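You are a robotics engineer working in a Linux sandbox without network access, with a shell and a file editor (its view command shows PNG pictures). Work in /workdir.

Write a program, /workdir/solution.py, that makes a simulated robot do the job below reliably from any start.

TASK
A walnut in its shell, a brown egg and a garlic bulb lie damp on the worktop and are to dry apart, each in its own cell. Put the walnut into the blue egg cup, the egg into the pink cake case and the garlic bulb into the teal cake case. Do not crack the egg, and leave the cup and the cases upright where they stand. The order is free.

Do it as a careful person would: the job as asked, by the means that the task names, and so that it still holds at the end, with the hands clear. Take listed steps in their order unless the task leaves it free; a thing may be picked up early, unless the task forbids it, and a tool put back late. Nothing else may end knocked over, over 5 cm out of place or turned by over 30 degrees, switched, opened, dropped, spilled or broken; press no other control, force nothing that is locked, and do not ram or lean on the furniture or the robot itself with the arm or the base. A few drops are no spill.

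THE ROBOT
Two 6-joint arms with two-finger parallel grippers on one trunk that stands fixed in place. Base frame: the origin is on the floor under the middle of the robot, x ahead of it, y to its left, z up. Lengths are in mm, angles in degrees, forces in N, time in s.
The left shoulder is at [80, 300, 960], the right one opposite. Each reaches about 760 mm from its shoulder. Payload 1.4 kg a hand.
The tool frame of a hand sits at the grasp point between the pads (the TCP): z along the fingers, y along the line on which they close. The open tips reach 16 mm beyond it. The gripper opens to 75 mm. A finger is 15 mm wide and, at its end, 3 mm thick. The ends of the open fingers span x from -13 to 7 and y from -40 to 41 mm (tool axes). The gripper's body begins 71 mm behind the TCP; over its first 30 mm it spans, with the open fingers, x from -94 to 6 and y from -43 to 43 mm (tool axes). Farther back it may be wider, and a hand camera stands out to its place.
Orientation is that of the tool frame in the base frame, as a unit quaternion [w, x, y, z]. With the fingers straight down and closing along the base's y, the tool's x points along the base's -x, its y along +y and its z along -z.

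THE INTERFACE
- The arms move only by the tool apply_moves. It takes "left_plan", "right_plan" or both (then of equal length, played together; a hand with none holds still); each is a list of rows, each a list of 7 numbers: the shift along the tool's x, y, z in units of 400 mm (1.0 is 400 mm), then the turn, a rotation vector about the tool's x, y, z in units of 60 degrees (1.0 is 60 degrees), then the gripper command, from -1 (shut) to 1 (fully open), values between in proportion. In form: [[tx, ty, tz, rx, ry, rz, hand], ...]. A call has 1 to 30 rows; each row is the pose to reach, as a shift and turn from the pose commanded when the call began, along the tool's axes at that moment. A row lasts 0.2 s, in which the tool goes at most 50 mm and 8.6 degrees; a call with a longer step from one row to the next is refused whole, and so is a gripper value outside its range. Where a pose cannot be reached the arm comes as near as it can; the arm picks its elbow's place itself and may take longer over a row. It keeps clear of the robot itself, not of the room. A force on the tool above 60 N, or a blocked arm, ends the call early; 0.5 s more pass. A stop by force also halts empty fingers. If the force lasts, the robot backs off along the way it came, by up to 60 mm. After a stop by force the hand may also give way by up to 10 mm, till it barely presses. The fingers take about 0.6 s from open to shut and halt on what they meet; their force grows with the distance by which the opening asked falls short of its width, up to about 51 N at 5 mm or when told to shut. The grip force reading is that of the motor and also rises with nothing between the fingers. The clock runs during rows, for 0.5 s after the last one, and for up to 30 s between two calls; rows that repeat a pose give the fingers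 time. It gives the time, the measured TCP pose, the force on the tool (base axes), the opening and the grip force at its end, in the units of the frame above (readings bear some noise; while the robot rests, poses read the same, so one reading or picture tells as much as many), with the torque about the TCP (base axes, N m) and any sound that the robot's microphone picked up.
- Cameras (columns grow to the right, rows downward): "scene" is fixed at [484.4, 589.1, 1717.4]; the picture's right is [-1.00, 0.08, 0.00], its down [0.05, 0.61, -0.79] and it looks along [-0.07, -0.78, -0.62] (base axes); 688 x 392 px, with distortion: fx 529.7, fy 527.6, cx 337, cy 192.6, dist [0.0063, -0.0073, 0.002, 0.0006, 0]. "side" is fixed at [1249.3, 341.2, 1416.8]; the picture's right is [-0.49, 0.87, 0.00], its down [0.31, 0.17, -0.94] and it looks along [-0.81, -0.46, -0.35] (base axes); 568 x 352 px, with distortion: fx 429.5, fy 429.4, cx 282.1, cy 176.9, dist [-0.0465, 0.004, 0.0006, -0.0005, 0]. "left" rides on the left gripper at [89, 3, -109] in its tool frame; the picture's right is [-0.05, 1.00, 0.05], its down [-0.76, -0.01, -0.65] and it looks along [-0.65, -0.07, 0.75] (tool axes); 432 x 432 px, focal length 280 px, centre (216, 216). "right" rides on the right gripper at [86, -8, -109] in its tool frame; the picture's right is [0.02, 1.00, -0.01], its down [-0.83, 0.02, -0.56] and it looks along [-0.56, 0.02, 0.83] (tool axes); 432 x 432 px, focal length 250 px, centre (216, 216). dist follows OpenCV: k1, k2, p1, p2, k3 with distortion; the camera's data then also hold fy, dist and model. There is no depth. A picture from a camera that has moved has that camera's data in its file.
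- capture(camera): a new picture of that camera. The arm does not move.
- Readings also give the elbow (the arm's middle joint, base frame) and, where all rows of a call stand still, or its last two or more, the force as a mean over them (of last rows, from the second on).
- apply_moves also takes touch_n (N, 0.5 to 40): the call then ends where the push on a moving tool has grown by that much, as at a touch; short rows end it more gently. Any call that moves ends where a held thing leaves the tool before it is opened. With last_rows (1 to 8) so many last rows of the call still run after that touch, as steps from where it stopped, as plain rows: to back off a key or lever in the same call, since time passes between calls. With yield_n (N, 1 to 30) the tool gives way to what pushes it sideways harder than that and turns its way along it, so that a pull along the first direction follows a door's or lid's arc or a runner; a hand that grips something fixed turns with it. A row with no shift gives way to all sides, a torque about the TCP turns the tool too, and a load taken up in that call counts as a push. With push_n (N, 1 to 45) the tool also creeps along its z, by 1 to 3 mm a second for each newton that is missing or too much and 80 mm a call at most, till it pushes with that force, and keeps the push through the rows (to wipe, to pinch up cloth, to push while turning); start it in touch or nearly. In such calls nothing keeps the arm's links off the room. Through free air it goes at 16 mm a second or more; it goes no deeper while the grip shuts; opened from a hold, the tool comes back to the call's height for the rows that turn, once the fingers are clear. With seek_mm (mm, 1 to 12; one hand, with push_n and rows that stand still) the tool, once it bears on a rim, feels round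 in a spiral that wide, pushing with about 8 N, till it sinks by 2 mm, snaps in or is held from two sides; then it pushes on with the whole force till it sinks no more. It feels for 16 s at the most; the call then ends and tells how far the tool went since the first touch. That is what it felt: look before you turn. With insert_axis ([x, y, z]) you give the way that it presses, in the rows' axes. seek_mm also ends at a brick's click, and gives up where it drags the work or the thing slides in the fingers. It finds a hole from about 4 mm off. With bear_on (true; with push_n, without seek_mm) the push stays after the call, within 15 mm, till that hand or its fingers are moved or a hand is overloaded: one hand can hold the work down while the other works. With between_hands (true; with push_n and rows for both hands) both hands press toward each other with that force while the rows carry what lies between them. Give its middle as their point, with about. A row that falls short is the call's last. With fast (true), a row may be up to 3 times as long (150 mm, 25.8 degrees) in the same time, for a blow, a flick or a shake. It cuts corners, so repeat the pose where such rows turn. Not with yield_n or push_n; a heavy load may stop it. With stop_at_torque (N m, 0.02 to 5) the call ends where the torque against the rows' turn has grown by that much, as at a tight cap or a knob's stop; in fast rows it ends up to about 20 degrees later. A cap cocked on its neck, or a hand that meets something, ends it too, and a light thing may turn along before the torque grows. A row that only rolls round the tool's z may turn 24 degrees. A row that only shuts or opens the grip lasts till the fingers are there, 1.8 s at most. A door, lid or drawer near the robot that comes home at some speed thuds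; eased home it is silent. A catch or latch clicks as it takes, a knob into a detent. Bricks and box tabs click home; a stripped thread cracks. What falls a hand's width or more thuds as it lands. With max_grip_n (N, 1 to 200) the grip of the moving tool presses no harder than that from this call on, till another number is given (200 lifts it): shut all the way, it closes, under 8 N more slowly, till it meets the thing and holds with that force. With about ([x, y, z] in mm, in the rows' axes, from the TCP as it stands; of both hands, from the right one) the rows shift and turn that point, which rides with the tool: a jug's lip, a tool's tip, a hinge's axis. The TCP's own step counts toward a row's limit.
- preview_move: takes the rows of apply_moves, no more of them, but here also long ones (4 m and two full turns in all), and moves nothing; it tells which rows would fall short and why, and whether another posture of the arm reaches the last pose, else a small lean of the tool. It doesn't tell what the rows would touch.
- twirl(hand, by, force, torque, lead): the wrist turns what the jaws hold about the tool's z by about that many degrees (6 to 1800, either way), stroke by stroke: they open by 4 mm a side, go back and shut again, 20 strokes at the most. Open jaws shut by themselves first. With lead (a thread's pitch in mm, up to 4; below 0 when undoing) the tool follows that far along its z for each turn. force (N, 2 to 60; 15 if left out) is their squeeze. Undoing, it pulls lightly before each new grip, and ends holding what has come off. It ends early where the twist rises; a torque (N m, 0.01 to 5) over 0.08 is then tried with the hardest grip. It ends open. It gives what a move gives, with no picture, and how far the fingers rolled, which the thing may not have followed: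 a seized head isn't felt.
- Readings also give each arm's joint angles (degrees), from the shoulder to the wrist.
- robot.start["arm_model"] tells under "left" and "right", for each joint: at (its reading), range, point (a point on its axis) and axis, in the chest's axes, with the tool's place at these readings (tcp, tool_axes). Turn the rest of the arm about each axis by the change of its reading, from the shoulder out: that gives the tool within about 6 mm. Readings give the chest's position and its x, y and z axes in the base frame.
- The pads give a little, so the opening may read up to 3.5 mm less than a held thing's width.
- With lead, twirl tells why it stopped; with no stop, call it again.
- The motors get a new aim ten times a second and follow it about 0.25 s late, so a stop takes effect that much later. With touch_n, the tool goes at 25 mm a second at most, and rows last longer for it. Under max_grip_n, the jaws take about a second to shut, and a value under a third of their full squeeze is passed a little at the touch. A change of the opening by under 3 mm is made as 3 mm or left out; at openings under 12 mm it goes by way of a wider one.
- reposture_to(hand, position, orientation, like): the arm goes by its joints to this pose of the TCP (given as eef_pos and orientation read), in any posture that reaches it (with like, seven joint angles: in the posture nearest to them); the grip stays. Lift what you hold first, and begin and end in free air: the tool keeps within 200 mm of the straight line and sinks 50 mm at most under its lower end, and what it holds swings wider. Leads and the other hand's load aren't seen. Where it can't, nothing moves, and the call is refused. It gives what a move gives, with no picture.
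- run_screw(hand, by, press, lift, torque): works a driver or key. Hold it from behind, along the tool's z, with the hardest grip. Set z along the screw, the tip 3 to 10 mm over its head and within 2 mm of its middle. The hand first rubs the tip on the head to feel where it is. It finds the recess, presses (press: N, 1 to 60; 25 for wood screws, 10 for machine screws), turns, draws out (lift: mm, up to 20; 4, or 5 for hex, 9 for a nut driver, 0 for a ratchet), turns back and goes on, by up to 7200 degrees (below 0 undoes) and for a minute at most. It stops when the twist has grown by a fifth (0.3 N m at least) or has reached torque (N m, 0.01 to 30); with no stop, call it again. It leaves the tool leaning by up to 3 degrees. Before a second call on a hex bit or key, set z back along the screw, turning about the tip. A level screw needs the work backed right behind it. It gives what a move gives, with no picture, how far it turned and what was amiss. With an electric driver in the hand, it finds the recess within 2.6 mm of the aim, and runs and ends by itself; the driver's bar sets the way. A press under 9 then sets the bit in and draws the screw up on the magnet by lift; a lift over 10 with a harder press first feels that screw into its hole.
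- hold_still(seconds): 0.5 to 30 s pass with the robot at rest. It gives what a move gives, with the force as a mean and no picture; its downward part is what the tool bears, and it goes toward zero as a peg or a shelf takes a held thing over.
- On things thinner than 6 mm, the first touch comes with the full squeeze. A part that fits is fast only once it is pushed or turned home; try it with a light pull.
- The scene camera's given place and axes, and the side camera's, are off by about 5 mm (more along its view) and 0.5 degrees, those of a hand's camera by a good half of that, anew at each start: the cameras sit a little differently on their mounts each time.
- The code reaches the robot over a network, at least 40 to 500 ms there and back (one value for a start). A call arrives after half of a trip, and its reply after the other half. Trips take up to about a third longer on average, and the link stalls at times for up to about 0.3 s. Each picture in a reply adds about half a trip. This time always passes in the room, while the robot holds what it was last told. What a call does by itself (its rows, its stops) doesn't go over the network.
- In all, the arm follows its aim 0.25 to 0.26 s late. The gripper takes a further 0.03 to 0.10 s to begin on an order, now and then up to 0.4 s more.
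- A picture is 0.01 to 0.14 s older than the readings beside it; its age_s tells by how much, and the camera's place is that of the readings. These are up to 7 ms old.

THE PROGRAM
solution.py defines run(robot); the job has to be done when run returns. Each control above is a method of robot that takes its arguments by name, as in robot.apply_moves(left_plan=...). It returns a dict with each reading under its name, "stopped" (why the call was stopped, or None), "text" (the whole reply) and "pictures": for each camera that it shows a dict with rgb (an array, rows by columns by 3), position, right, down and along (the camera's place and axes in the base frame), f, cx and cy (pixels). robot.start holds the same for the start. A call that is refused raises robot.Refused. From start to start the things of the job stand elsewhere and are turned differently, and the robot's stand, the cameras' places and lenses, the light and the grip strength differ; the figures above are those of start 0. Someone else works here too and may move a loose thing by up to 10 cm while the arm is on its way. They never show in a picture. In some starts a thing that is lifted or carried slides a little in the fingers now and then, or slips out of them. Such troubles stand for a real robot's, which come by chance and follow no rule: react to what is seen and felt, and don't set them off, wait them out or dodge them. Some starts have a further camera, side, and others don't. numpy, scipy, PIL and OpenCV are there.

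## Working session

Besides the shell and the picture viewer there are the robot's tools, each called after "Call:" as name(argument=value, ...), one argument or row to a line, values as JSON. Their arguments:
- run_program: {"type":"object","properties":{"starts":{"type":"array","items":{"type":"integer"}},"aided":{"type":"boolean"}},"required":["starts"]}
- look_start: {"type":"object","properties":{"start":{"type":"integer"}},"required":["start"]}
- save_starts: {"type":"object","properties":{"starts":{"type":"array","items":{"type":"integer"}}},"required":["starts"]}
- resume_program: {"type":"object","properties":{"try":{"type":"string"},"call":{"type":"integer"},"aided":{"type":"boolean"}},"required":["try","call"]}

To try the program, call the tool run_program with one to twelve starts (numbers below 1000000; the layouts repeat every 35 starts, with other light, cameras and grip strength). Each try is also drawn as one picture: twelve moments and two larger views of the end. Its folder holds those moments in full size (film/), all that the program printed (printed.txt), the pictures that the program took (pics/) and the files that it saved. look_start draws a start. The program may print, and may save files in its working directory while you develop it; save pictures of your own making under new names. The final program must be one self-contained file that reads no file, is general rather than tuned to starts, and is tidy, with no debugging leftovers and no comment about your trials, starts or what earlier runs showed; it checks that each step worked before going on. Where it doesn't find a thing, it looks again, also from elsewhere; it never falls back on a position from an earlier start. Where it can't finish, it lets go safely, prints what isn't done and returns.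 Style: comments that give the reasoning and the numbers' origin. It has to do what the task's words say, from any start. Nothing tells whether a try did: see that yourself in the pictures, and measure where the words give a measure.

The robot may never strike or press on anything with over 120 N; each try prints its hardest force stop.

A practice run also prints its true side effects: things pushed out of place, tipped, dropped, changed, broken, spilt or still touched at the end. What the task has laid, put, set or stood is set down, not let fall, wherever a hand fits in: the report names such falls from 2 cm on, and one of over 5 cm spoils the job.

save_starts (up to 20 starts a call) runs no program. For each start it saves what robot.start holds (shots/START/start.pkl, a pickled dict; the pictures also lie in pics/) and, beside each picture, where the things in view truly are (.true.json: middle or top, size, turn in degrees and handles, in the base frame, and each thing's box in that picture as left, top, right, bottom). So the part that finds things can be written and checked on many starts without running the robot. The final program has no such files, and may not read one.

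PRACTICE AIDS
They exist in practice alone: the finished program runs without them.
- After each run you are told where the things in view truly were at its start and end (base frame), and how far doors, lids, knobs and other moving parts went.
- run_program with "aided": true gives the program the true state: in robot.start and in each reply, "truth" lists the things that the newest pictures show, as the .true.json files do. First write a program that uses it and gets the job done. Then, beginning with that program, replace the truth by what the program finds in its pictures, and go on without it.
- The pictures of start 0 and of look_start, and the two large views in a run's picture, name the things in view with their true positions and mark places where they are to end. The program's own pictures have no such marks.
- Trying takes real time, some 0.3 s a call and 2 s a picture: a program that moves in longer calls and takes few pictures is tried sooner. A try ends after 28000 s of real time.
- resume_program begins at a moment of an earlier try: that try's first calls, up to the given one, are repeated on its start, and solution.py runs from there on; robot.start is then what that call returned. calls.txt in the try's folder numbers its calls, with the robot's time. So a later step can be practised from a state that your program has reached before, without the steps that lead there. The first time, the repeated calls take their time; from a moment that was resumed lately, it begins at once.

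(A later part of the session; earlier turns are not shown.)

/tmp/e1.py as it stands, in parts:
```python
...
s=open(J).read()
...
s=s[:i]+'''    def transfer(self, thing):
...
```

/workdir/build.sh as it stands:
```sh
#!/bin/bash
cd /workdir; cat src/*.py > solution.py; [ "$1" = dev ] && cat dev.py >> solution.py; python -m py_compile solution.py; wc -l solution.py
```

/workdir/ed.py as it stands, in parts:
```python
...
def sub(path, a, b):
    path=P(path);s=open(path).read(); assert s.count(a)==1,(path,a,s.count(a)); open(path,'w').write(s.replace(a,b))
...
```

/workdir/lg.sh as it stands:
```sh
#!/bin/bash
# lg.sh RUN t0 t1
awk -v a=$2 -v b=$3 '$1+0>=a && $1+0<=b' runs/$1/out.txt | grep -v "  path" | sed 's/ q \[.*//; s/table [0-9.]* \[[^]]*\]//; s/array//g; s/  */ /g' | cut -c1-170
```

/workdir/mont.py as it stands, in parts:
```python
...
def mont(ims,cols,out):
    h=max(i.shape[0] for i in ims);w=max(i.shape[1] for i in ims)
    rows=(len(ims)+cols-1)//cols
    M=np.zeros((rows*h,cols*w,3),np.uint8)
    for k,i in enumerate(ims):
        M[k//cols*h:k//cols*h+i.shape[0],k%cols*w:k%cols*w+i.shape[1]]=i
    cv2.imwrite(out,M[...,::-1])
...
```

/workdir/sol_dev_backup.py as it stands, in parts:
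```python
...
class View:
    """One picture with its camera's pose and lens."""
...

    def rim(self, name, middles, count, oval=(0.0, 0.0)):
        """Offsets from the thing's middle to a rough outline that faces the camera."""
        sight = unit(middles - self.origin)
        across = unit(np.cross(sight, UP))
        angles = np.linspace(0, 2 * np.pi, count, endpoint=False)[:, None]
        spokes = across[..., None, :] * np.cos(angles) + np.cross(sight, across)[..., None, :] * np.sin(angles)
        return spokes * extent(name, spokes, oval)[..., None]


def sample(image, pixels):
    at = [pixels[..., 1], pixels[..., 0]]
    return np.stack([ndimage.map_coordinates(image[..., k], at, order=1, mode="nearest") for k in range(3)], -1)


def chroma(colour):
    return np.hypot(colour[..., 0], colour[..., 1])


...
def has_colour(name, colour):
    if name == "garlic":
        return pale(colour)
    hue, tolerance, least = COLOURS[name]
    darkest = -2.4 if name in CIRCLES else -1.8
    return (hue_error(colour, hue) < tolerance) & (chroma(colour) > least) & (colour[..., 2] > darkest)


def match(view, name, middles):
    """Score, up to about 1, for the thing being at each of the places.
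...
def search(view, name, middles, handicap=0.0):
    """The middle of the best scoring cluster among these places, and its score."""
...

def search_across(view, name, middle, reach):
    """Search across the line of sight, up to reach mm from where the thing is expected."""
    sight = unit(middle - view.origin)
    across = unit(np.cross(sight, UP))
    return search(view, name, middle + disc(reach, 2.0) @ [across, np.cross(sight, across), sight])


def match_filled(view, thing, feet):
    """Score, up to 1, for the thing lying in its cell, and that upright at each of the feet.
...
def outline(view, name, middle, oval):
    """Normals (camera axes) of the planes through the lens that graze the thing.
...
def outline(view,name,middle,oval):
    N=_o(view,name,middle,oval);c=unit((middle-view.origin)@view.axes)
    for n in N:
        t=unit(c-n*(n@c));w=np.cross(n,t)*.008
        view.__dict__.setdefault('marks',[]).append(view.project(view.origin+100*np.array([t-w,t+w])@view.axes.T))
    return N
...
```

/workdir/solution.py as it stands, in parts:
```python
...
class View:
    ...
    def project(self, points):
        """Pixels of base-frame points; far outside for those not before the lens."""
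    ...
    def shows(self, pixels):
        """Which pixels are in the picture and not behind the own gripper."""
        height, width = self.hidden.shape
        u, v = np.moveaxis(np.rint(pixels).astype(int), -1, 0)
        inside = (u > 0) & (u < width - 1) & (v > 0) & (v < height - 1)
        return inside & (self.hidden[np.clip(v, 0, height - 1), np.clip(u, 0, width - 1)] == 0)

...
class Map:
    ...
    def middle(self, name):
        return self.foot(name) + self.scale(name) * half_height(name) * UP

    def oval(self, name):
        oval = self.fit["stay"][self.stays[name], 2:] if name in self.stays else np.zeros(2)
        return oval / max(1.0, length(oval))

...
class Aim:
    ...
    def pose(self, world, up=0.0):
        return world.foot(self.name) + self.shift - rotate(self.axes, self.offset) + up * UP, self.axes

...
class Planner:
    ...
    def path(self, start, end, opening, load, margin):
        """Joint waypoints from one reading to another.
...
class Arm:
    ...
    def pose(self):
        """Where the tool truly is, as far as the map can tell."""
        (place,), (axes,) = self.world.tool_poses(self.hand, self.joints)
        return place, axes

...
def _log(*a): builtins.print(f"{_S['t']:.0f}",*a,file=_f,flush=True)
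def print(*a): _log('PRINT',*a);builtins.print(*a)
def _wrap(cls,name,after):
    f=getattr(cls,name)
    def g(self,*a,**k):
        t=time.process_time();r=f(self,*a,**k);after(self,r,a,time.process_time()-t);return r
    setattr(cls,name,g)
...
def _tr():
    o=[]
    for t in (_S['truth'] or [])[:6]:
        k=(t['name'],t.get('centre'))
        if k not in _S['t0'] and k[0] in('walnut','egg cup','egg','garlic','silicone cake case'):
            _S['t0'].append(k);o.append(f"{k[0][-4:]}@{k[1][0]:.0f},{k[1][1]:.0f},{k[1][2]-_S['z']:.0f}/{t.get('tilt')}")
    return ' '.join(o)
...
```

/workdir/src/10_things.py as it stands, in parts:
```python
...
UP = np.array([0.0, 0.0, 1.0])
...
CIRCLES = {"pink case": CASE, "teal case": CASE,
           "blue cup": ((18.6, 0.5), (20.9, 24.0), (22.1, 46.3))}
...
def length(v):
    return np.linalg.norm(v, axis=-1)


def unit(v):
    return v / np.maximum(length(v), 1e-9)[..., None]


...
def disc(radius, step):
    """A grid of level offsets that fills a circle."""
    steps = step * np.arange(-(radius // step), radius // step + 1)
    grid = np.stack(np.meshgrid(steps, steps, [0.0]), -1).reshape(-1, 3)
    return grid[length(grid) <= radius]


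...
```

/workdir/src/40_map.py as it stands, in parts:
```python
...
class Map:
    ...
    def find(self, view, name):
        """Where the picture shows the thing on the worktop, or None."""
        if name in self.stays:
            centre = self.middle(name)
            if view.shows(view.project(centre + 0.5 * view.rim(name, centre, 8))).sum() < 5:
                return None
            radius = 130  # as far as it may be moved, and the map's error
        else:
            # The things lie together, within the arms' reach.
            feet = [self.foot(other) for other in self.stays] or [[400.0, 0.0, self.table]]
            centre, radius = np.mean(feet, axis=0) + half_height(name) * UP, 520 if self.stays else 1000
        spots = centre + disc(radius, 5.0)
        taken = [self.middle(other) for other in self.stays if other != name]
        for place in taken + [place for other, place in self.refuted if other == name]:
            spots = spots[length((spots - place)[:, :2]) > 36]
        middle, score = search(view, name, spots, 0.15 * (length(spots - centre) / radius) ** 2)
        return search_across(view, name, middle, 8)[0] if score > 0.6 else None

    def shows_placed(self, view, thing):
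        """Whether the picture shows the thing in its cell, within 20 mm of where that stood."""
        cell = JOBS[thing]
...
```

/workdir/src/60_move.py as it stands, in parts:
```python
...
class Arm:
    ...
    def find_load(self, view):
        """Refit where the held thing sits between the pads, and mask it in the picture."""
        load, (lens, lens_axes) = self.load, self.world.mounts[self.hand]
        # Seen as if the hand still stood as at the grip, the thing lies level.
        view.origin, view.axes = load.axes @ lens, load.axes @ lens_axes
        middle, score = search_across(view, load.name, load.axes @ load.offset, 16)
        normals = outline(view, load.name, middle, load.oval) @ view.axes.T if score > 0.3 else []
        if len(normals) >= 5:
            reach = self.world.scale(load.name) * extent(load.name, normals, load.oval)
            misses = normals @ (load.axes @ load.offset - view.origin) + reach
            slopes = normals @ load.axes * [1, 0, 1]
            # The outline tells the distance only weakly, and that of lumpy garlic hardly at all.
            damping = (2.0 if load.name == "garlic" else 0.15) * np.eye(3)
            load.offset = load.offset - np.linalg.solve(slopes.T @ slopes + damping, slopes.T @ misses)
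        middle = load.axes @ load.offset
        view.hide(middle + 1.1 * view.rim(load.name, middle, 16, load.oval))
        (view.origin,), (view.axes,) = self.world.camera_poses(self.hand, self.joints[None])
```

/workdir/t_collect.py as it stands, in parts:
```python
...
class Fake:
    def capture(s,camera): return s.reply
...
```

```bash
cd /workdir && cat vs.py mont.py; python -c "
import mont,cv2,glob
ims=[cv2.imread(f'runs/024_start66/v{i:03d}.jpg') for i in (6,7,8,9,10)]+[cv2.resize(cv2.imread('runs/024_start66/x004.png'),(432,432))]
import numpy as np
cv2.imwrite('v/a.png',np.vstack([np.hstack(ims[:3]),np.hstack(ims[3:])]))"; ./lg.sh 024_start66 0 15
```

```text
import sys,glob,cv2
from mont import mont
d=sys.argv[1];ids=[]
for a in sys.argv[2:]:
    a=list(map(int,a.split('-')));ids+=list(range(a[0],a[-1]+1))
ims=[cv2.imread(f'runs/{d}/v{i:03d}.jpg') for i in ids];ims=[i[...,::-1] for i in ims if i is not None]
w=432 if len(ims)<=8 else 320
ims=[cv2.resize(i,(w,int(i.shape[0]*w/i.shape[1])),interpolation=cv2.INTER_AREA) for i in ims]
mont(ims,min(len(ims),4 if len(ims)<=8 else 5),'v/a.png')
import pickle,sys,cv2,numpy as np
def mont(ims,cols,out):
    h=max(i.shape[0] for i in ims);w=max(i.shape[1] for i in ims)
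    rows=(len(ims)+cols-1)//cols
    M=np.zeros((rows*h,cols*w,3),np.uint8)
    for k,i in enumerate(ims):
        M[k//cols*h:k//cols*h+i.shape[0],k%cols*w:k%cols*w+i.shape[1]]=i
    cv2.imwrite(out,M[...,::-1])
if __name__=='__main__':
    cam=sys.argv[1]
    ims=[]
    for s in range(int(sys.argv[2]),int(sys.argv[3])):
        im=pickle.load(open(f'shots/{s}/start.pkl','rb'))['pictures'][cam]['rgb'].copy()
        cv2.putText(im,str(s),(5,25),0,0.9,(255,0,0),2); ims.append(im)
    mont(ims,3,sys.argv[4])
0 VIEW 1 scene wbepgt {'pink case': ([ 458. , -198.2]), 'teal case': ([ 602.5, -437.5]), 'blue cup': ([469.4, 93.1]), 'egg': ([ 588.7, -242.6]), 'walnut': ([771.1, -63.7]
0 VIEW 2 side wbepgt 
8 VIEW 3 scene wbepgt 
8 VIEW 4 side wbepgt 
8 PLAN look blue cup right r 565 [ 0.4 28.8 -67.3 15. 0. 122.9] slope 26 w 75.0 strain [0.] gaps [100.2 82. ]
13 VIEW 5 right .b.... 
13 PLAN look walnut right r 743 [ 0.9 46.3 -109.4 3.3 0. 123.4] slope 43 w 75.0 strain [0.] gaps [58.3 92.3]
```

View /workdir/v/a.png

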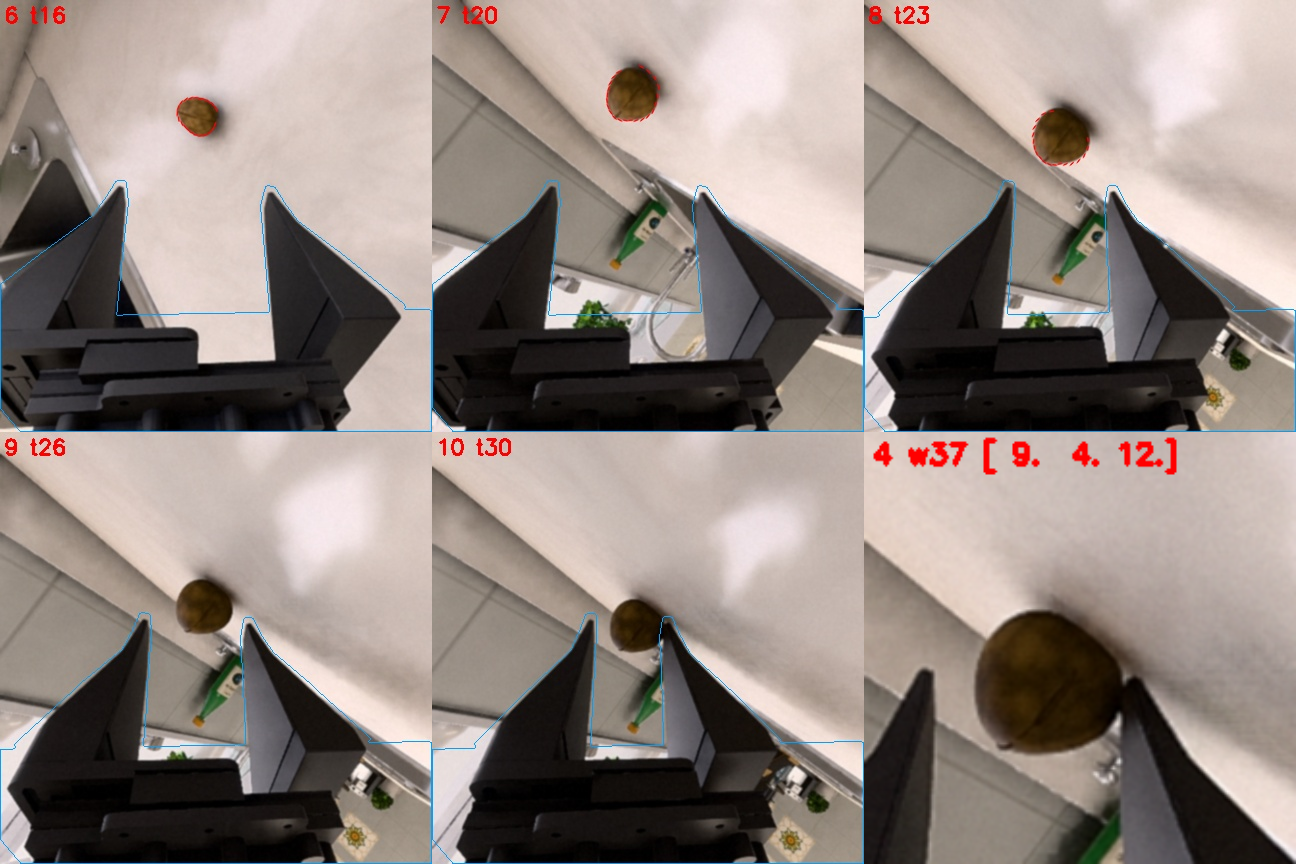

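```bash
cd /workdir && cat lib.py t_replay.py t_collect.py | head -120
```

```text
import glob,os,pickle,json,time,sys
exec(''.join(open(f).read() for f in sorted(glob.glob('/workdir/src/*.py'))))
from kin import quat
from mont import mont
np.set_printoptions(precision=1,suppress=True,linewidth=200)
ORD=['walnut','blue cup','egg','pink case','garlic','teal case']
def fixed(m,cam,pic):
    v=View(cam,pic);return m.take_in(v,np.r_[v.origin,turn_of(v.axes)],NAMES)
from lib import *
import lib
END={0:[632,-26,928],35:[632,-153,928],8:[462,83,928],17:[574,340,923]}
def hide_gripper(v,p,R,w=75,grow=2):
    for sd in(-1,1):
        c=finger_corners(sd,w)@R.T+p
        for k in range(len(c)-1): v.hide(c[k:k+2],grow)
    v.hide(np.array([(x,y,z) for x in(-94,9) for y in(-50,50) for z in(-64,-100)])@R.T+p,grow)
for s in map(int,sys.argv[1:]):
    st,L=pickle.load(open(f'runs/005_start{s}/log.pkl','rb'));T=st['truth'][:6];m=Map();t0=time.time()
    fixed(m,'scene',st['pictures']['scene']);ME={h:[] for h in HANDS}
    for e in L:
        h=e['h'];v=View(h,e['pic']);p=np.array(e['read'][h+'_eef_pos']);R=quat(e['read'][h+'_orientation'])
        er=mount_error(v,p,R,75)
        if er is not None: ME[h].append(er)
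        v.origin+=R@(np.median(ME[h],0) if ME[h] else np.zeros(3));hide_gripper(v,p,R)
        m.mounts[h]=((v.origin-p)@R,R.T@v.axes);q=inverse(h,p,R)[0][0];k=len(m.kinds)
        pe=forward(h,q+m.error(h,q))[0][0]-p
        seen=m.take_in(v,q,[n for n in NAMES if length(m.middle(n)-v.origin)<380])
        print(s,h[0],''.join(n[0] if n in seen else '.' for n in ORD),np.array([length((m.middle(n)-(END[s] if n=='walnut' and s in END else t['centre']))[:2]) for n,t in zip(ORD,T)]),round(m.table-T[0]['foot_top_z'][0],1),m.fit['error'][-1],pe,forward(h,q+m.fit['error'][-1])[0][0]-p-pe,[NAMES[i] for i in m.kinds[k:]] or '')
    print(time.time()-t0,m.fit['scale'].T*100,m.fit['blur'].T*1000,[(np.degrees(np.arctan2(*m.oval(n)[::-1])/2).round()%180,length(m.oval(n)).round(2),t['yaw']%180) for n,t in zip(ORD,T) if n in('egg','walnut')])
from lib import *
import re
class Fake:
    def capture(s,camera): return s.reply
def collect(d):
    start,log=pickle.load(open(d+'/log.pkl','rb'));T=dict(zip(ORD,start['truth'][:6]))
    if [t['name'] for t in T.values()]!=['walnut','egg cup','egg','silicone cake case','garlic','silicone cake case']: return None
    moved={n:1e9 for n in ORD}
    for l in open(d+'/out.txt'):
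        for k,x,y in re.findall(r'(\w+)@(-?\d+),(-?\d+)',l):
            n={'lnut':'walnut','cup':'blue cup','egg':'egg','rlic':'garlic'}.get(k) or min(('pink case','teal case'),key=lambda n:length(np.array(T[n]['centre'][:2])-[int(x),int(y)]))
            moved[n]=min(moved[n],float(l.split()[0]))
    r=Fake();r.start=start;j=Job(r);m=j.world;j.survey(start['pictures']);t=0;obs=[];last={h:np.zeros(6) for h in HANDS}
    for k,kw,rep in log:
        if 'time' in rep and k!='capture':
            t=rep['time']
            for a in j.arms:
                q=a.joints;a.note(rep);dq=a.joints-q;last[a.hand]=np.clip(last[a.hand]+dq/0.3,-1,1)
                a.grip=rep[a.hand+'_gripper_force']
        elif kw['camera'] in HANDS:
            a=j.arms[HANDS.index(kw['camera'])];r.reply=rep
            live=[n for n in NAMES if moved[n]>t+1 and not any(JOBS[x]==n and moved[x]<t+1 and a.grip<5 and length(a.pose()[0]-T[n]['centre'])<100 for x in JOBS)]
            for n in list(m.stays):
                if n in JOBS and n not in live: del m.stays[n]
            m.sought=lambda live=live:[n for n in live if n in m.stays]
            a.load=None
            if a.grip>5 and a.width>15:
                th=max((x for x in JOBS if moved[x]<t+1),key=moved.get,default='walnut');th='walnut' if a.width<35 else th
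                a.load=Load(th,np.array(GRIP_POINT[th],float),a.pose()[1],np.zeros(2))
            n0=len(m.shots);seen=a.look()
            for n in seen: obs.append(dict(hand=a.hand,shot=n0,q=a.joints.copy(),last=last[a.hand].copy(),name=n,N=m.outlines[n0,m.stays[n]],t=t,load=a.load is not None))
    return dict(d=d,stays=[NAMES[k] for k in m.kinds],T=T,obs=obs,mounts=m.mounts,given={a.hand:a.given_mount for a in j.arms})
if __name__=='__main__':
    from multiprocessing import Pool
    ds=[d for d in sorted(glob.glob('runs/0*')) if d>='runs/009' and os.path.exists(d+'/log.pkl')]
    R=[x for x in Pool(2).map(collect,ds) if x];pickle.dump(R,open('obs.pkl','wb'));print([(x['d'][5:],len(x['obs'])) for x in R])
```

```bash
cd /workdir && cat > t_dump.py <<'E'
# exact replay of a run with its own solution; dumps every find/outline call of hand cameras
import sys,pickle,copy,glob,os,numpy as np
def dump(d):
    src=open(d+'/solution.py').read();base,rest=src.split('# ---- dev instrumentation')
    G={'__name__':'__main__'};exec(base,G)
    if "return 'walnut'" in rest: G['Job'].next_thing=lambda s:'walnut'
    start,log=pickle.load(open(d+'/log.pkl','rb'));out=[];S={'i':0,'truth':start.get('truth'),'n':0}
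    class R:
        Refused=KeyError
        def __getattr__(s,k):
            def f(**kw):
                while log[S['i']][0]!=k: 
                    assert log[S['i']][0]=='capture';S['i']+=1
                S['i']+=1;return log[S['i']-1][2]
            return f
    r=R();r.start=start
    f0=G['Map'].find;t0=G['Map'].take_in
    def ti(m,*a): S['n']+=1;return t0(m,*a)
    G['Map'].take_in=ti
    def find(m,v,name):
        x=f0(m,v,name)
        if v.camera in('left','right') and name in m.stays and v.shows(v.project(m.middle(name))):
            out.append(dict(d=d,n=S['n'],i=S['i']-1,name=name,found=x,mid=m.middle(name),oval=m.oval(name),cam=v.camera,origin=v.origin.copy(),axes=v.axes.copy(),hidden=np.packbits(v.hidden),pic=log[S['i']-1][2]['pictures'][v.camera]))
        return x
    G['Map'].find=find;G['print']=lambda *a:0
    try: G['run'](r)
    except (IndexError,AssertionError) as e: pass
    return out
if __name__=='__main__':
    from multiprocessing import Pool
    ds=[d for p in sys.argv[1:] for d in sorted(glob.glob(f'runs/{p}*')) if os.path.exists(d+'/log.pkl')]
    O=Pool(2).map(dump,ds);print([(d[5:],len(o)) for d,o in zip(ds,O)]);pickle.dump(sum(O,[]),open('dump.pkl','wb'))
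E
time python t_dump.py 019 02
```

```text
[('019_start101', 72), ('019_start13', 38), ('019_start136', 50), ('019_start15', 39), ('019_start17', 57), ('019_start18', 39), ('019_start19', 37), ('019_start20', 38), ('019_start66', 56), ('019_start86', 105), ('023_start13', 0), ('023_start86', 0), ('024_start101', 6), ('024_start136', 6), ('024_start171', 6), ('024_start31', 6), ('024_start66', 6)]
real	2m24.764s
user	4m43.147s
sys	0m1.849s
```

```bash
cd /workdir && cat > t_d.py <<'E'
from lib import *
D=pickle.load(open('dump.pkl','rb'))
def view(e):
    v=View(e['cam'],e['pic']);v.origin,v.axes=e['origin'],e['axes'];v.hidden=np.unpackbits(e['hidden']).reshape(v.hidden.shape);return v
if __name__=='__main__':
  for e in D:
    if e['d'].startswith('runs/024') and e['name']=='walnut':
        v=view(e);N=outline(v,e['name'],e['found'],e['oval']) if e['found'] is not None else None
        m=e['mid'];c=sample(v.colour,v.project(m+1.3*v.rim('walnut',m,8)))
        print(e['d'][9:],e['n'],None if N is None else len(N),match(v,'walnut',m).round(2),(chroma(c)*100).astype(int),(c[:,2]*10).astype(int))
E
python t_d.py
```

```text
start101 6 24 [0.4] [58 88 19  0  0  1  2  3] [ -9 -14 -11  -1   0   0   1   0]
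start101 7 21 [1.] [1 1 7 6 1 2 2 2] [ 0 -5 -7 -5  0  0  0  0]
start101 8 21 [0.8] [1 0 2 7 1 3 5 6] [ 0 -2 -2 -5  0 -5 -3 -2]
start101 9 None [0.3] [ 2  1  0  2  1 23  6  6] [ 1  0  0 -2  0 -7 -2 -3]
start101 10 11 [0.4] [4 1 0 2 3 3 3 5] [-2  0  0 -2 -9 -2 -3 -1]
start136 6 24 [0.2] [55 85  8  1  1  2  0 46] [ -9 -14  -6   0   0   0   0  -8]
start136 7 19 [1.] [ 1  0 23  4  0  1  1  1] [  0  -4 -14  -4   0   0   0   0]
start136 8 19 [1.] [0 0 9 4 0 3 4 4] [ 0 -4 -7 -4  0 -3 -3  0]
start136 9 17 [0.6] [ 1  0  0  2  1 34  8  4] [ 1  0  0 -2  0 -9 -5 -3]
start136 10 16 [0.6] [ 2  0  2 13  1  3  3  4] [ 1  0 -2 -8  0 -1  0 -2]
start171 6 24 [0.3] [51 81 47  0  1  2  1  0] [ -7 -12 -11   0   0   0   0   0]
start171 7 18 [1.] [ 1  0 15  5  1  2  3  2] [  0  -4 -11  -5   0   0   0   0]
start171 8 21 [1.] [1 0 4 5 0 4 4 5] [ 0 -4 -5 -5  0 -5 -3  0]
start171 9 18 [0.7] [1 0 1 6 0 4 3 4] [ 0 -1 -2 -5  0 -3 -1 -2]
start171 10 11 [0.4] [ 2  0  0  3  1 23  4  4] [ 0  0 -1 -3 -7 -9 -3 -1]
start31 6 22 [0.4] [ 7 73 82  1  1  2  2  0] [ -2 -11 -13  -1   0   1   1   0]
start31 7 18 [1.] [ 0  1 12  6  0  1  1  1] [ 0 -4 -9 -6  0  0  0  0]
start31 8 24 [1.] [0 1 5 6 0 2 4 5] [ 0 -3 -5 -6  0 -2 -3 -1]
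start31 9 15 [0.5] [1 0 0 4 0 4 3 4] [ 1  0 -1 -3  0 -2 -1 -2]
start31 10 15 [0.5] [2 0 1 5 2 4 3 3] [ 1  0 -1 -4  1 -1  0 -1]
start66 6 22 [0.3] [ 69 129   8   1   0   2   1  41] [-10 -18  -7  -1   0   0   0  -7]
start66 7 22 [0.9] [ 1  0 39  5  1  1  2  2] [  0  -3 -17  -5   0   0   0   0]
start66 8 19 [0.8] [1 1 4 5 0 2 5 5] [ 0 -4 -4 -4  0 -3 -4  0]
start66 9 None [0.3] [ 1  1  1  4  1 12  4  6] [ 0  0 -1 -3 -1 -4 -1 -3]
start66 10 None [0.1] [ 2  0  1  2 33 70  5  5] [  1   0  -1  -2 -23 -13  -3  -2]
```

```bash
cd /workdir && cat ed.py && python - <<'E'
from ed import *
sub('30','''def search_across(view, name, middle, reach):
    """Search across the line of sight, up to reach mm from where the thing is expected."""
    sight = unit(middle - view.origin)
    across = unit(np.cross(sight, UP))
    return search(view, name, middle + disc(reach, 2.0) @ [across, np.cross(sight, across), sight])


''','')
sub('30','''    def rim(self,''','''    def around(self, middle, reach):
        """Places across the line of sight, up to reach mm from middle."""
        sight = unit(middle - self.origin)
        across = unit(np.cross(sight, UP))
        return middle + disc(reach, 2.0) @ [across, np.cross(sight, across), sight]

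    def rim(self,''')
sub('40','''        return search_across(view, name, middle, 8)[0] if score > 0.6 else None
''','''        if score <= 0.6 and name in self.stays:
            # To a camera that skims the worktop, no place on it makes up for an error in height.
            middle, score = search(view, name, view.around(centre, 14))
        return search(view, name, view.around(middle, 8))[0] if score > 0.6 else None
''')
sub('60','search_across(view, load.name, load.axes @ load.offset, 16)','search(view, load.name, view.around(load.axes @ load.offset, 16))')
E
grep -n search_across src/*; cat > t_d2.py <<'E'
from t_d import *
for e in D:
    if e['found'] is None or (e['d'].startswith('runs/024') and e['n']>8):
        v=view(e);m,s=search(v,e['name'],v.around(e['mid'],14))
        if s>.6:
            m=search(v,e['name'],v.around(m,8))[0]
            print(e['d'][5:],e['n'],e['name'],e['found'] is not None,round(s,2),m-e['mid'],len(outline(v,e['name'],m,e['oval'])),'' if e['found'] is None else e['found']-e['mid'])
E
python t_d2.py
```

```text
import os
os.chdir('/workdir')
P=lambda p: p if p.endswith('.py') else f'src/{p}.py'
def sub(path, a, b):
    path=P(path);s=open(path).read(); assert s.count(a)==1,(path,a,s.count(a)); open(path,'w').write(s.replace(a,b))
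def between(path,a,b,new):
    path=P(path);s=open(path).read(); i=s.index(a); j=s.index(b,i); open(path,'w').write(s[:i]+new+s[j:])
src/30_vision.py:142:def search_across(view, name, middle, reach):
src/40_map.py:176:        return search_across(view, name, middle, 8)[0] if score > 0.6 else None
src/60_move.py:170:        middle, score = search_across(view, load.name, load.axes @ load.offset, 16)Traceback (most recent call last):
  File "<stdin>", line 2, in <module>
  File "/workdir/ed.py", line 5, in sub
    path=P(path);s=open(path).read(); assert s.count(a)==1,(path,a,s.count(a)); open(path,'w').write(s.replace(a,b))
                   ~~~~^^^^^^
FileNotFoundError: [Errno 2] No such file or directory: 'src/30.py'
Traceback (most recent call last):
  File "/workdir/t_d2.py", line 4, in <module>
    v=view(e);m,s=search(v,e['name'],v.around(e['mid'],14))
                                     ^^^^^^^^
AttributeError: 'View' object has no attribute 'around'
```

```bash
cd /workdir && sed -i "s|^P=.*|import glob\nP=lambda p: p if p.endswith('.py') else glob.glob(f'src/{p}*')[0]|" ed.py && python - <<'E'
from ed import *
sub('30','''def search_across(view, name, middle, reach):
    """Search across the line of sight, up to reach mm from where the thing is expected."""
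    sight = unit(middle - view.origin)
    across = unit(np.cross(sight, UP))
    return search(view, name, middle + disc(reach, 2.0) @ [across, np.cross(sight, across), sight])


''','')
sub('30','''    def rim(self,''','''    def around(self, middle, reach):
        """Places across the line of sight, up to reach mm from middle."""
        sight = unit(middle - self.origin)
        across = unit(np.cross(sight, UP))
        return middle + disc(reach, 2.0) @ [across, np.cross(sight, across), sight]

    def rim(self,''')
sub('40','''        return search_across(view, name, middle, 8)[0] if score > 0.6 else None
''','''        if score <= 0.6 and name in self.stays:
            # To a camera that skims the worktop, no place on it makes up for an error in height.
            middle, score = search(view, name, view.around(centre, 14))
        return search(view, name, view.around(middle, 8))[0] if score > 0.6 else None
''')
sub('60','search_across(view, load.name, load.axes @ load.offset, 16)','search(view, load.name, view.around(load.axes @ load.offset, 16))')
E
grep -n search_across src/*; python t_d2.py
```

```text
019_start101 12 pink case False 0.97 [ 0.6 -1.6 -1.3] 12 
019_start13 8 pink case False 0.98 [1.6 3.7 0.9] 12 
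019_start136 21 pink case False 0.99 [ 3.7 -0.7  0.1] 9 
019_start136 32 pink case False 0.99 [ 2.3 -1.4  0. ] 0 
019_start15 19 blue cup False 0.76 [3.1 0.3 2.8] 8 
019_start15 20 egg False 0.94 [-3.4 -4.6  1.4] 12 
019_start17 19 pink case False 0.95 [ 0.4  2.  -1.4] 9 
019_start20 16 pink case False 0.94 [-0.5  3.6  0.2] 11 
019_start20 16 egg False 0.98 [ 1.3 -3.  -1.6] 12 
019_start20 22 blue cup False 0.93 [ 5.  -2.6  6.1] 5 
019_start86 106 egg False 0.62 [-2.3  3.9 -1.5] 13 
024_start101 9 walnut False 0.62 [ 1.3 -0.1  7. ] 11 
024_start136 9 walnut True 0.83 [-1.1  1.7  4. ] 24 [30.3 35.3  5. ]
024_start136 10 walnut True 0.72 [-1.   1.3  3.4] 18 [28.7 31.5  2.7]
024_start171 9 walnut True 0.7 [-0.9  1.9  6. ] 22 [24.7 27.9  1.3]
024_start31 9 walnut True 0.79 [-1.1  1.7  4. ] 21 [17.  18.4  3. ]
024_start31 10 walnut True 0.69 [ 2.1 -1.2  6.3] 11 [48.9 43.3  2.3]
```

```bash
cd /workdir && cat > t_d3.py <<'E'
from t_d import *
ims=[]
for e in D:
    if e['d'].startswith('runs/024') and e['n']==9:
        v=view(e);m,s=search(v,e['name'],v.around(e['mid'],14));print(e['d'],s,m-e['mid'])
        u,w=np.rint(v.project(m)).astype(int);sl=np.s_[w-45:w+45,u-45:u+45];c=v.colour[sl]
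        a=np.clip(v.rgb[sl],0,255).astype(np.uint8);b=a.copy();b[has_colour('walnut',c)]=(255,0,0);b[(c[...,2]<-1.8)]=(0,0,255)
        ims.append(cv2.resize(np.vstack([a,b]),None,fx=2,fy=2,interpolation=0))
        print((c[15:80:10,45]*100).astype(int).T)
mont(ims,5,'v/a.png')
E
python t_d3.py
```

```text
runs/024_start101 0.6249378075399483 [-0.7  2.1  9. ]
[[   2   35   37   34   36    8    2]
 [   0   78   78   71   66    5    3]
 [  -3 -162 -174 -153 -151  -46  -16]]
runs/024_start136 0.8332726447723156 [-1.1  1.7  4. ]
[[   1   35   36   37   34   35   16]
 [   0   75   82   82   78   81   19]
 [ -22 -164 -141 -171 -138 -153  -77]]
runs/024_start171 0.695810346217315 [-0.9  1.9  6. ]
[[  40   39   44   39   41   23    1]
 [  87   85   94   87   91   25    4]
 [-170 -139 -185 -139 -150  -88  -17]]
runs/024_start31 0.7916064622219734 [-1.1  1.7  4. ]
[[  12   36   37   41   38   35   10]
 [  11   77   83   86   86   75   10]
 [ -94 -139 -147 -177 -151 -142  -60]]
runs/024_start66 0.599854471631167 [0.6 0.5 7.3]
[[   0   30   28   29   29   25    1]
 [   1   96   86   84   86   45    3]
 [   4 -156 -156 -155 -138 -121  -11]]
```

View /workdir/v/a.png

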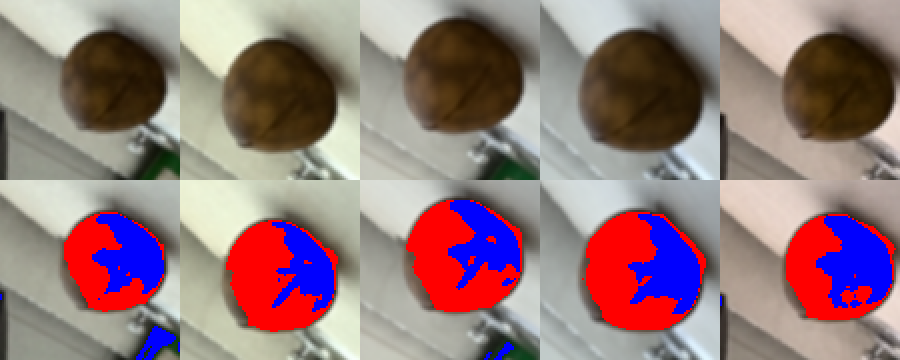

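```bash
cd /workdir && python - <<'E'
from ed import *
sub('30','''    darkest = -2.4 if name in CIRCLES else -1.8
''','''    # The gripper and deep shadows are dully brown too, so a dark brown has to be a strong one.
    darkest = np.where((name in CIRCLES) | (chroma(colour) > 0.45), -2.4, -1.8)
''')
E
python t_d3.py | grep runs
```

```text
runs/024_start101 0.999270135739071 [-4.   4.5  3.4]
runs/024_start136 0.9999393114389822 [-3.5  4.1  3.5]
runs/024_start171 0.9999948184188817 [-2.4  2.4  0.5]
runs/024_start31 0.9999397955553068 [-2.9  3.3  2.4]
runs/024_start66 0.9697200656303749 [-3.5  4.2  2.7]
```

View /workdir/v/a.png

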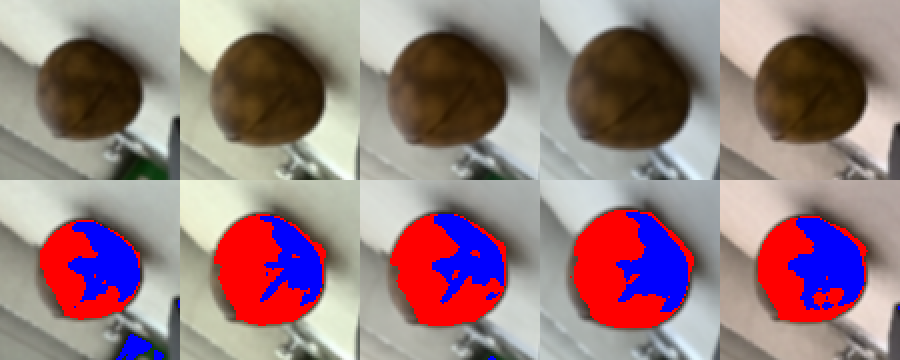

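```bash
cd /workdir && python - <<'E'
from ed import *
sub('40','''        middle, score = search(view, name, spots, 0.15 * (length(spots - centre) / radius) ** 2)
        if score <= 0.6 and name in self.stays:
            # To a camera that skims the worktop, no place on it makes up for an error in height.
            middle, score = search(view, name, view.around(centre, 14))
''','''        if name in self.stays:
            # To a camera that skims the worktop, no place on it makes up for an error in height.
            spots = np.vstack([spots, view.around(centre, 14)])
        middle, score = search(view, name, spots, 0.15 * (length(spots - centre) / radius) ** 2)
''')
E
cat t_scene.py; cat > t_d4.py <<'E'
from t_d import *
ims=[]
for e in D:
    if e['d'].startswith('runs/024') and e['n']>=8:
        v=view(e);m,s=search(v,e['name'],v.around(e['mid'],14));m=search(v,e['name'],v.around(m,8))[0];N=outline(v,e['name'],m,e['oval'])
        c=unit((m-v.origin)@v.axes);im=cv2.resize(np.clip(v.rgb,0,255).astype(np.uint8),None,fx=2,fy=2)
        for n in N:
            t=unit(c-n*(n@c));w=np.cross(n,t)*.008
            cv2.line(im,*[tuple(np.rint((x*2+.5)*16).astype(int)) for x in v.project(v.origin+100*np.array([t-w,t+w])@v.axes.T)],(255,0,0),1,cv2.LINE_AA,4)
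        u,w=np.rint(2*v.project(m)).astype(int);ims.append(im[w-90:w+90,u-90:u+90]);print(len(N),end=' ')
mont(ims,6,'v/a.png')
E
python t_d4.py
```

```text
from lib import *
t0=time.time()
for s in sorted(int(os.path.basename(p)) for p in glob.glob('shots/*')):
    d=pickle.load(open(f'shots/{s}/start.pkl','rb'));T=json.load(open(f'shots/{s}/pics/000_scene.true.json'))['things'][:6]
    m=Map();o=[]
    for cam in ('scene','side'):
        if cam in d['pictures']:
            seen=fixed(m,cam,d['pictures'][cam])
            o+=[len(seen),len(m.kinds),[int(length((m.middle(n)-t['centre'])[:2])) if n in m.stays else None for n,t in zip(ORD,T)],round(m.table-T[0]['foot_top_z'][0])]
    print(s,*o)
print(time.time()-t0)
18 23 15 19 21 16 19 21 14 19 21 20 19 21 14 
```

View /workdir/v/a.png

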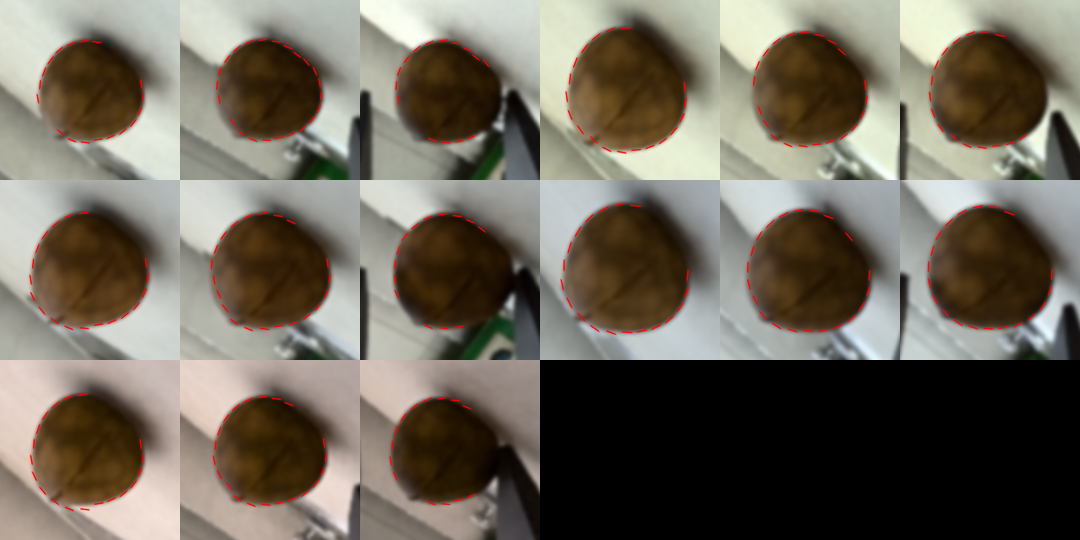

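```bash
cd /workdir && python t_scene.py | awk '{printf "%s | ", $0} NR%2==0{print ""}' | sed 's/, / /g'; cat > x_far.py <<'E'

_k=[0]
def _shot(s,r,a,t):
    if s.pose()[0][2]-s.world.table<42 and s.width<40:
        rep=s.robot.capture(camera=s.hand);im=rep['pictures'][s.hand]['rgb'][100:260,136:296].copy();im=cv2.resize(im,None,fx=1.4,fy=1.4,interpolation=cv2.INTER_CUBIC);_k[0]+=1
        p,A=s.pose();x=(s.world.middle('walnut')-p)@A if 'walnut' in s.world.stays else np.zeros(3)
        cv2.putText(im,f"{_k[0]} w{s.width:.0f} {x.round()}",(4,16),0,.5,(255,0,0),2);cv2.imwrite(f'x{_k[0]:03d}.png',im[...,::-1]);_log('X',_k[0],x,s.width,_tr())
_wrap(Arm,'settle',_shot);_wrap(Arm,'set_fingers',_shot)
def _end(*a): raise SystemError
_wrap(Job,'transfer',lambda s,*a:(print('FETCHED'),_end()) if 'walnut' in s.fetched else 0)
TRIES=2
traceback.format_exc=lambda f=traceback.format_exc:'' if 'SystemError' in f() else f()
E
./build.sh dev; cat x_far.py >> solution.py
```

```text
0 6 6 [12 14 18 20 23 23] -4 6 6 [8 11 12 14 15 14] -7 | 1 6 6 [3 4 2 5 5 7] -8 6 6 [10 11 9 11 13 15] -11 | 
2 6 6 [21 20 25 26 27 31] -3 5 6 [10 10 10 12 11 12] 0 | 3 6 6 [6 5 6 4 7 6] -8 6 6 [6 5 6 5 7 6] -10 | 
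4 6 6 [2 0 1 1 2 2] -8 6 6 [2 0 1 0 2 2] -5 | 5 6 6 [11 10 8 10 9 8] -6 6 6 [5 3 3 4 6 3] -4 | 
6 6 6 [16 15 18 14 16 16] 2 6 6 [8 9 9 13 12 19] -10 | 7 6 6 [19 18 19 18 16 22] -9 6 6 [6 7 8 7 9 8] -3 | 
8 6 6 [8 7 7 5 9 4] -3 5 6 [8 7 7 5 9 4] -3 | 9 6 6 [5 5 7 5 7 9] 1 6 6 [4 1 3 1 1 0] 4 | 
10 6 6 [8 8 8 9 7 7] -2 5 6 [4 3 5 4 4 4] -1 | 11 5 5 [14 13 10 10 None 9] 4 4 5 [5 10 7 10 None 11] -9 | 
12 6 6 [1 2 3 2 3 5] 6 6 6 [3 4 4 5 4 7] -3 | 13 6 6 [10 10 11 15 12 14] 2 6 6 [6 6 6 7 5 7] -3 | 
14 6 6 [20 19 29 23 34 27] 4 6 6 [9 8 13 10 16 10] 1 | 15 6 6 [6 6 4 6 6 1] -11 6 6 [5 4 3 4 4 1] -8 | 
16 6 6 [10 9 11 10 11 14] 2 6 6 [8 7 8 9 9 13] -4 | 17 6 6 [12 11 10 11 11 10] -1 6 6 [10 9 8 9 8 7] -2 | 
18 6 6 [13 12 15 13 17 16] 0 6 6 [14 14 16 16 19 19] -5 | 19 6 6 [2 6 2 4 4 4] 0 6 6 [6 8 7 9 10 12] -5 | 
20 6 6 [1 3 2 5 6 5] -6 6 6 [3 4 3 7 7 8] -5 | 21 6 6 [11 11 10 12 14 12] 3 6 6 [12 12 11 13 15 12] 1 | 
22 6 6 [14 12 15 12 12 12] 0 6 6 [6 5 6 6 7 6] -2 | 23 6 6 [7 6 8 4 2 6] 1 6 6 [7 7 6 7 8 9] 1 | 
24 6 6 [13 12 12 13 15 16] -4 6 6 [5 5 5 4 5 3] -4 | 25 6 6 [19 22 17 18 12 10] 11 6 6 [1 2 3 2 4 2] 0 | 
26 6 6 [11 9 11 9 10 10] 0 6 6 [3 2 3 2 3 2] -4 | 27 6 6 [6 7 8 7 6 8] -3 6 6 [11 11 14 13 13 16] -5 | 
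28 6 6 [11 14 10 13 13 11] -8 6 6 [4 4 4 5 7 5] -6 | 29 6 6 [11 9 11 10 10 10] 3 6 6 [4 5 6 4 4 4] -1 | 
30 6 6 [4 5 4 5 2 4] -1 6 6 [1 1 1 2 1 2] -5 | 31 6 6 [13 9 11 8 9 13] -11 6 6 [8 4 6 6 10 11] -9 | 
32 6 6 [12 10 11 9 17 13] -2 6 6 [3 2 2 0 6 1] -4 | 33 6 6 [7 11 8 13 7 3] -11 6 6 [6 6 6 8 10 7] -7 | 
34 6 6 [14 15 20 19 23 22] -8 6 6 [8 7 14 10 13 14] -10 | 35 6 6 [9 9 9 9 9 10] -3 6 6 [6 7 9 9 11 11] -7 | 
36 6 6 [20 19 20 23 25 30] -9 6 6 [26 25 25 29 32 41] -9 | 37 6 6 [5 7 4 5 2 4] -1 6 6 [0 2 0 2 2 1] -5 | 
38 6 6 [13 16 17 14 10 15] -6 6 6 [2 2 1 2 2 1] -3 | 39 6 6 [3 2 1 1 1 0] -5 6 6 [6 4 2 3 2 3] -6 | 
25.758129119873047 | 1448 solution.py
```

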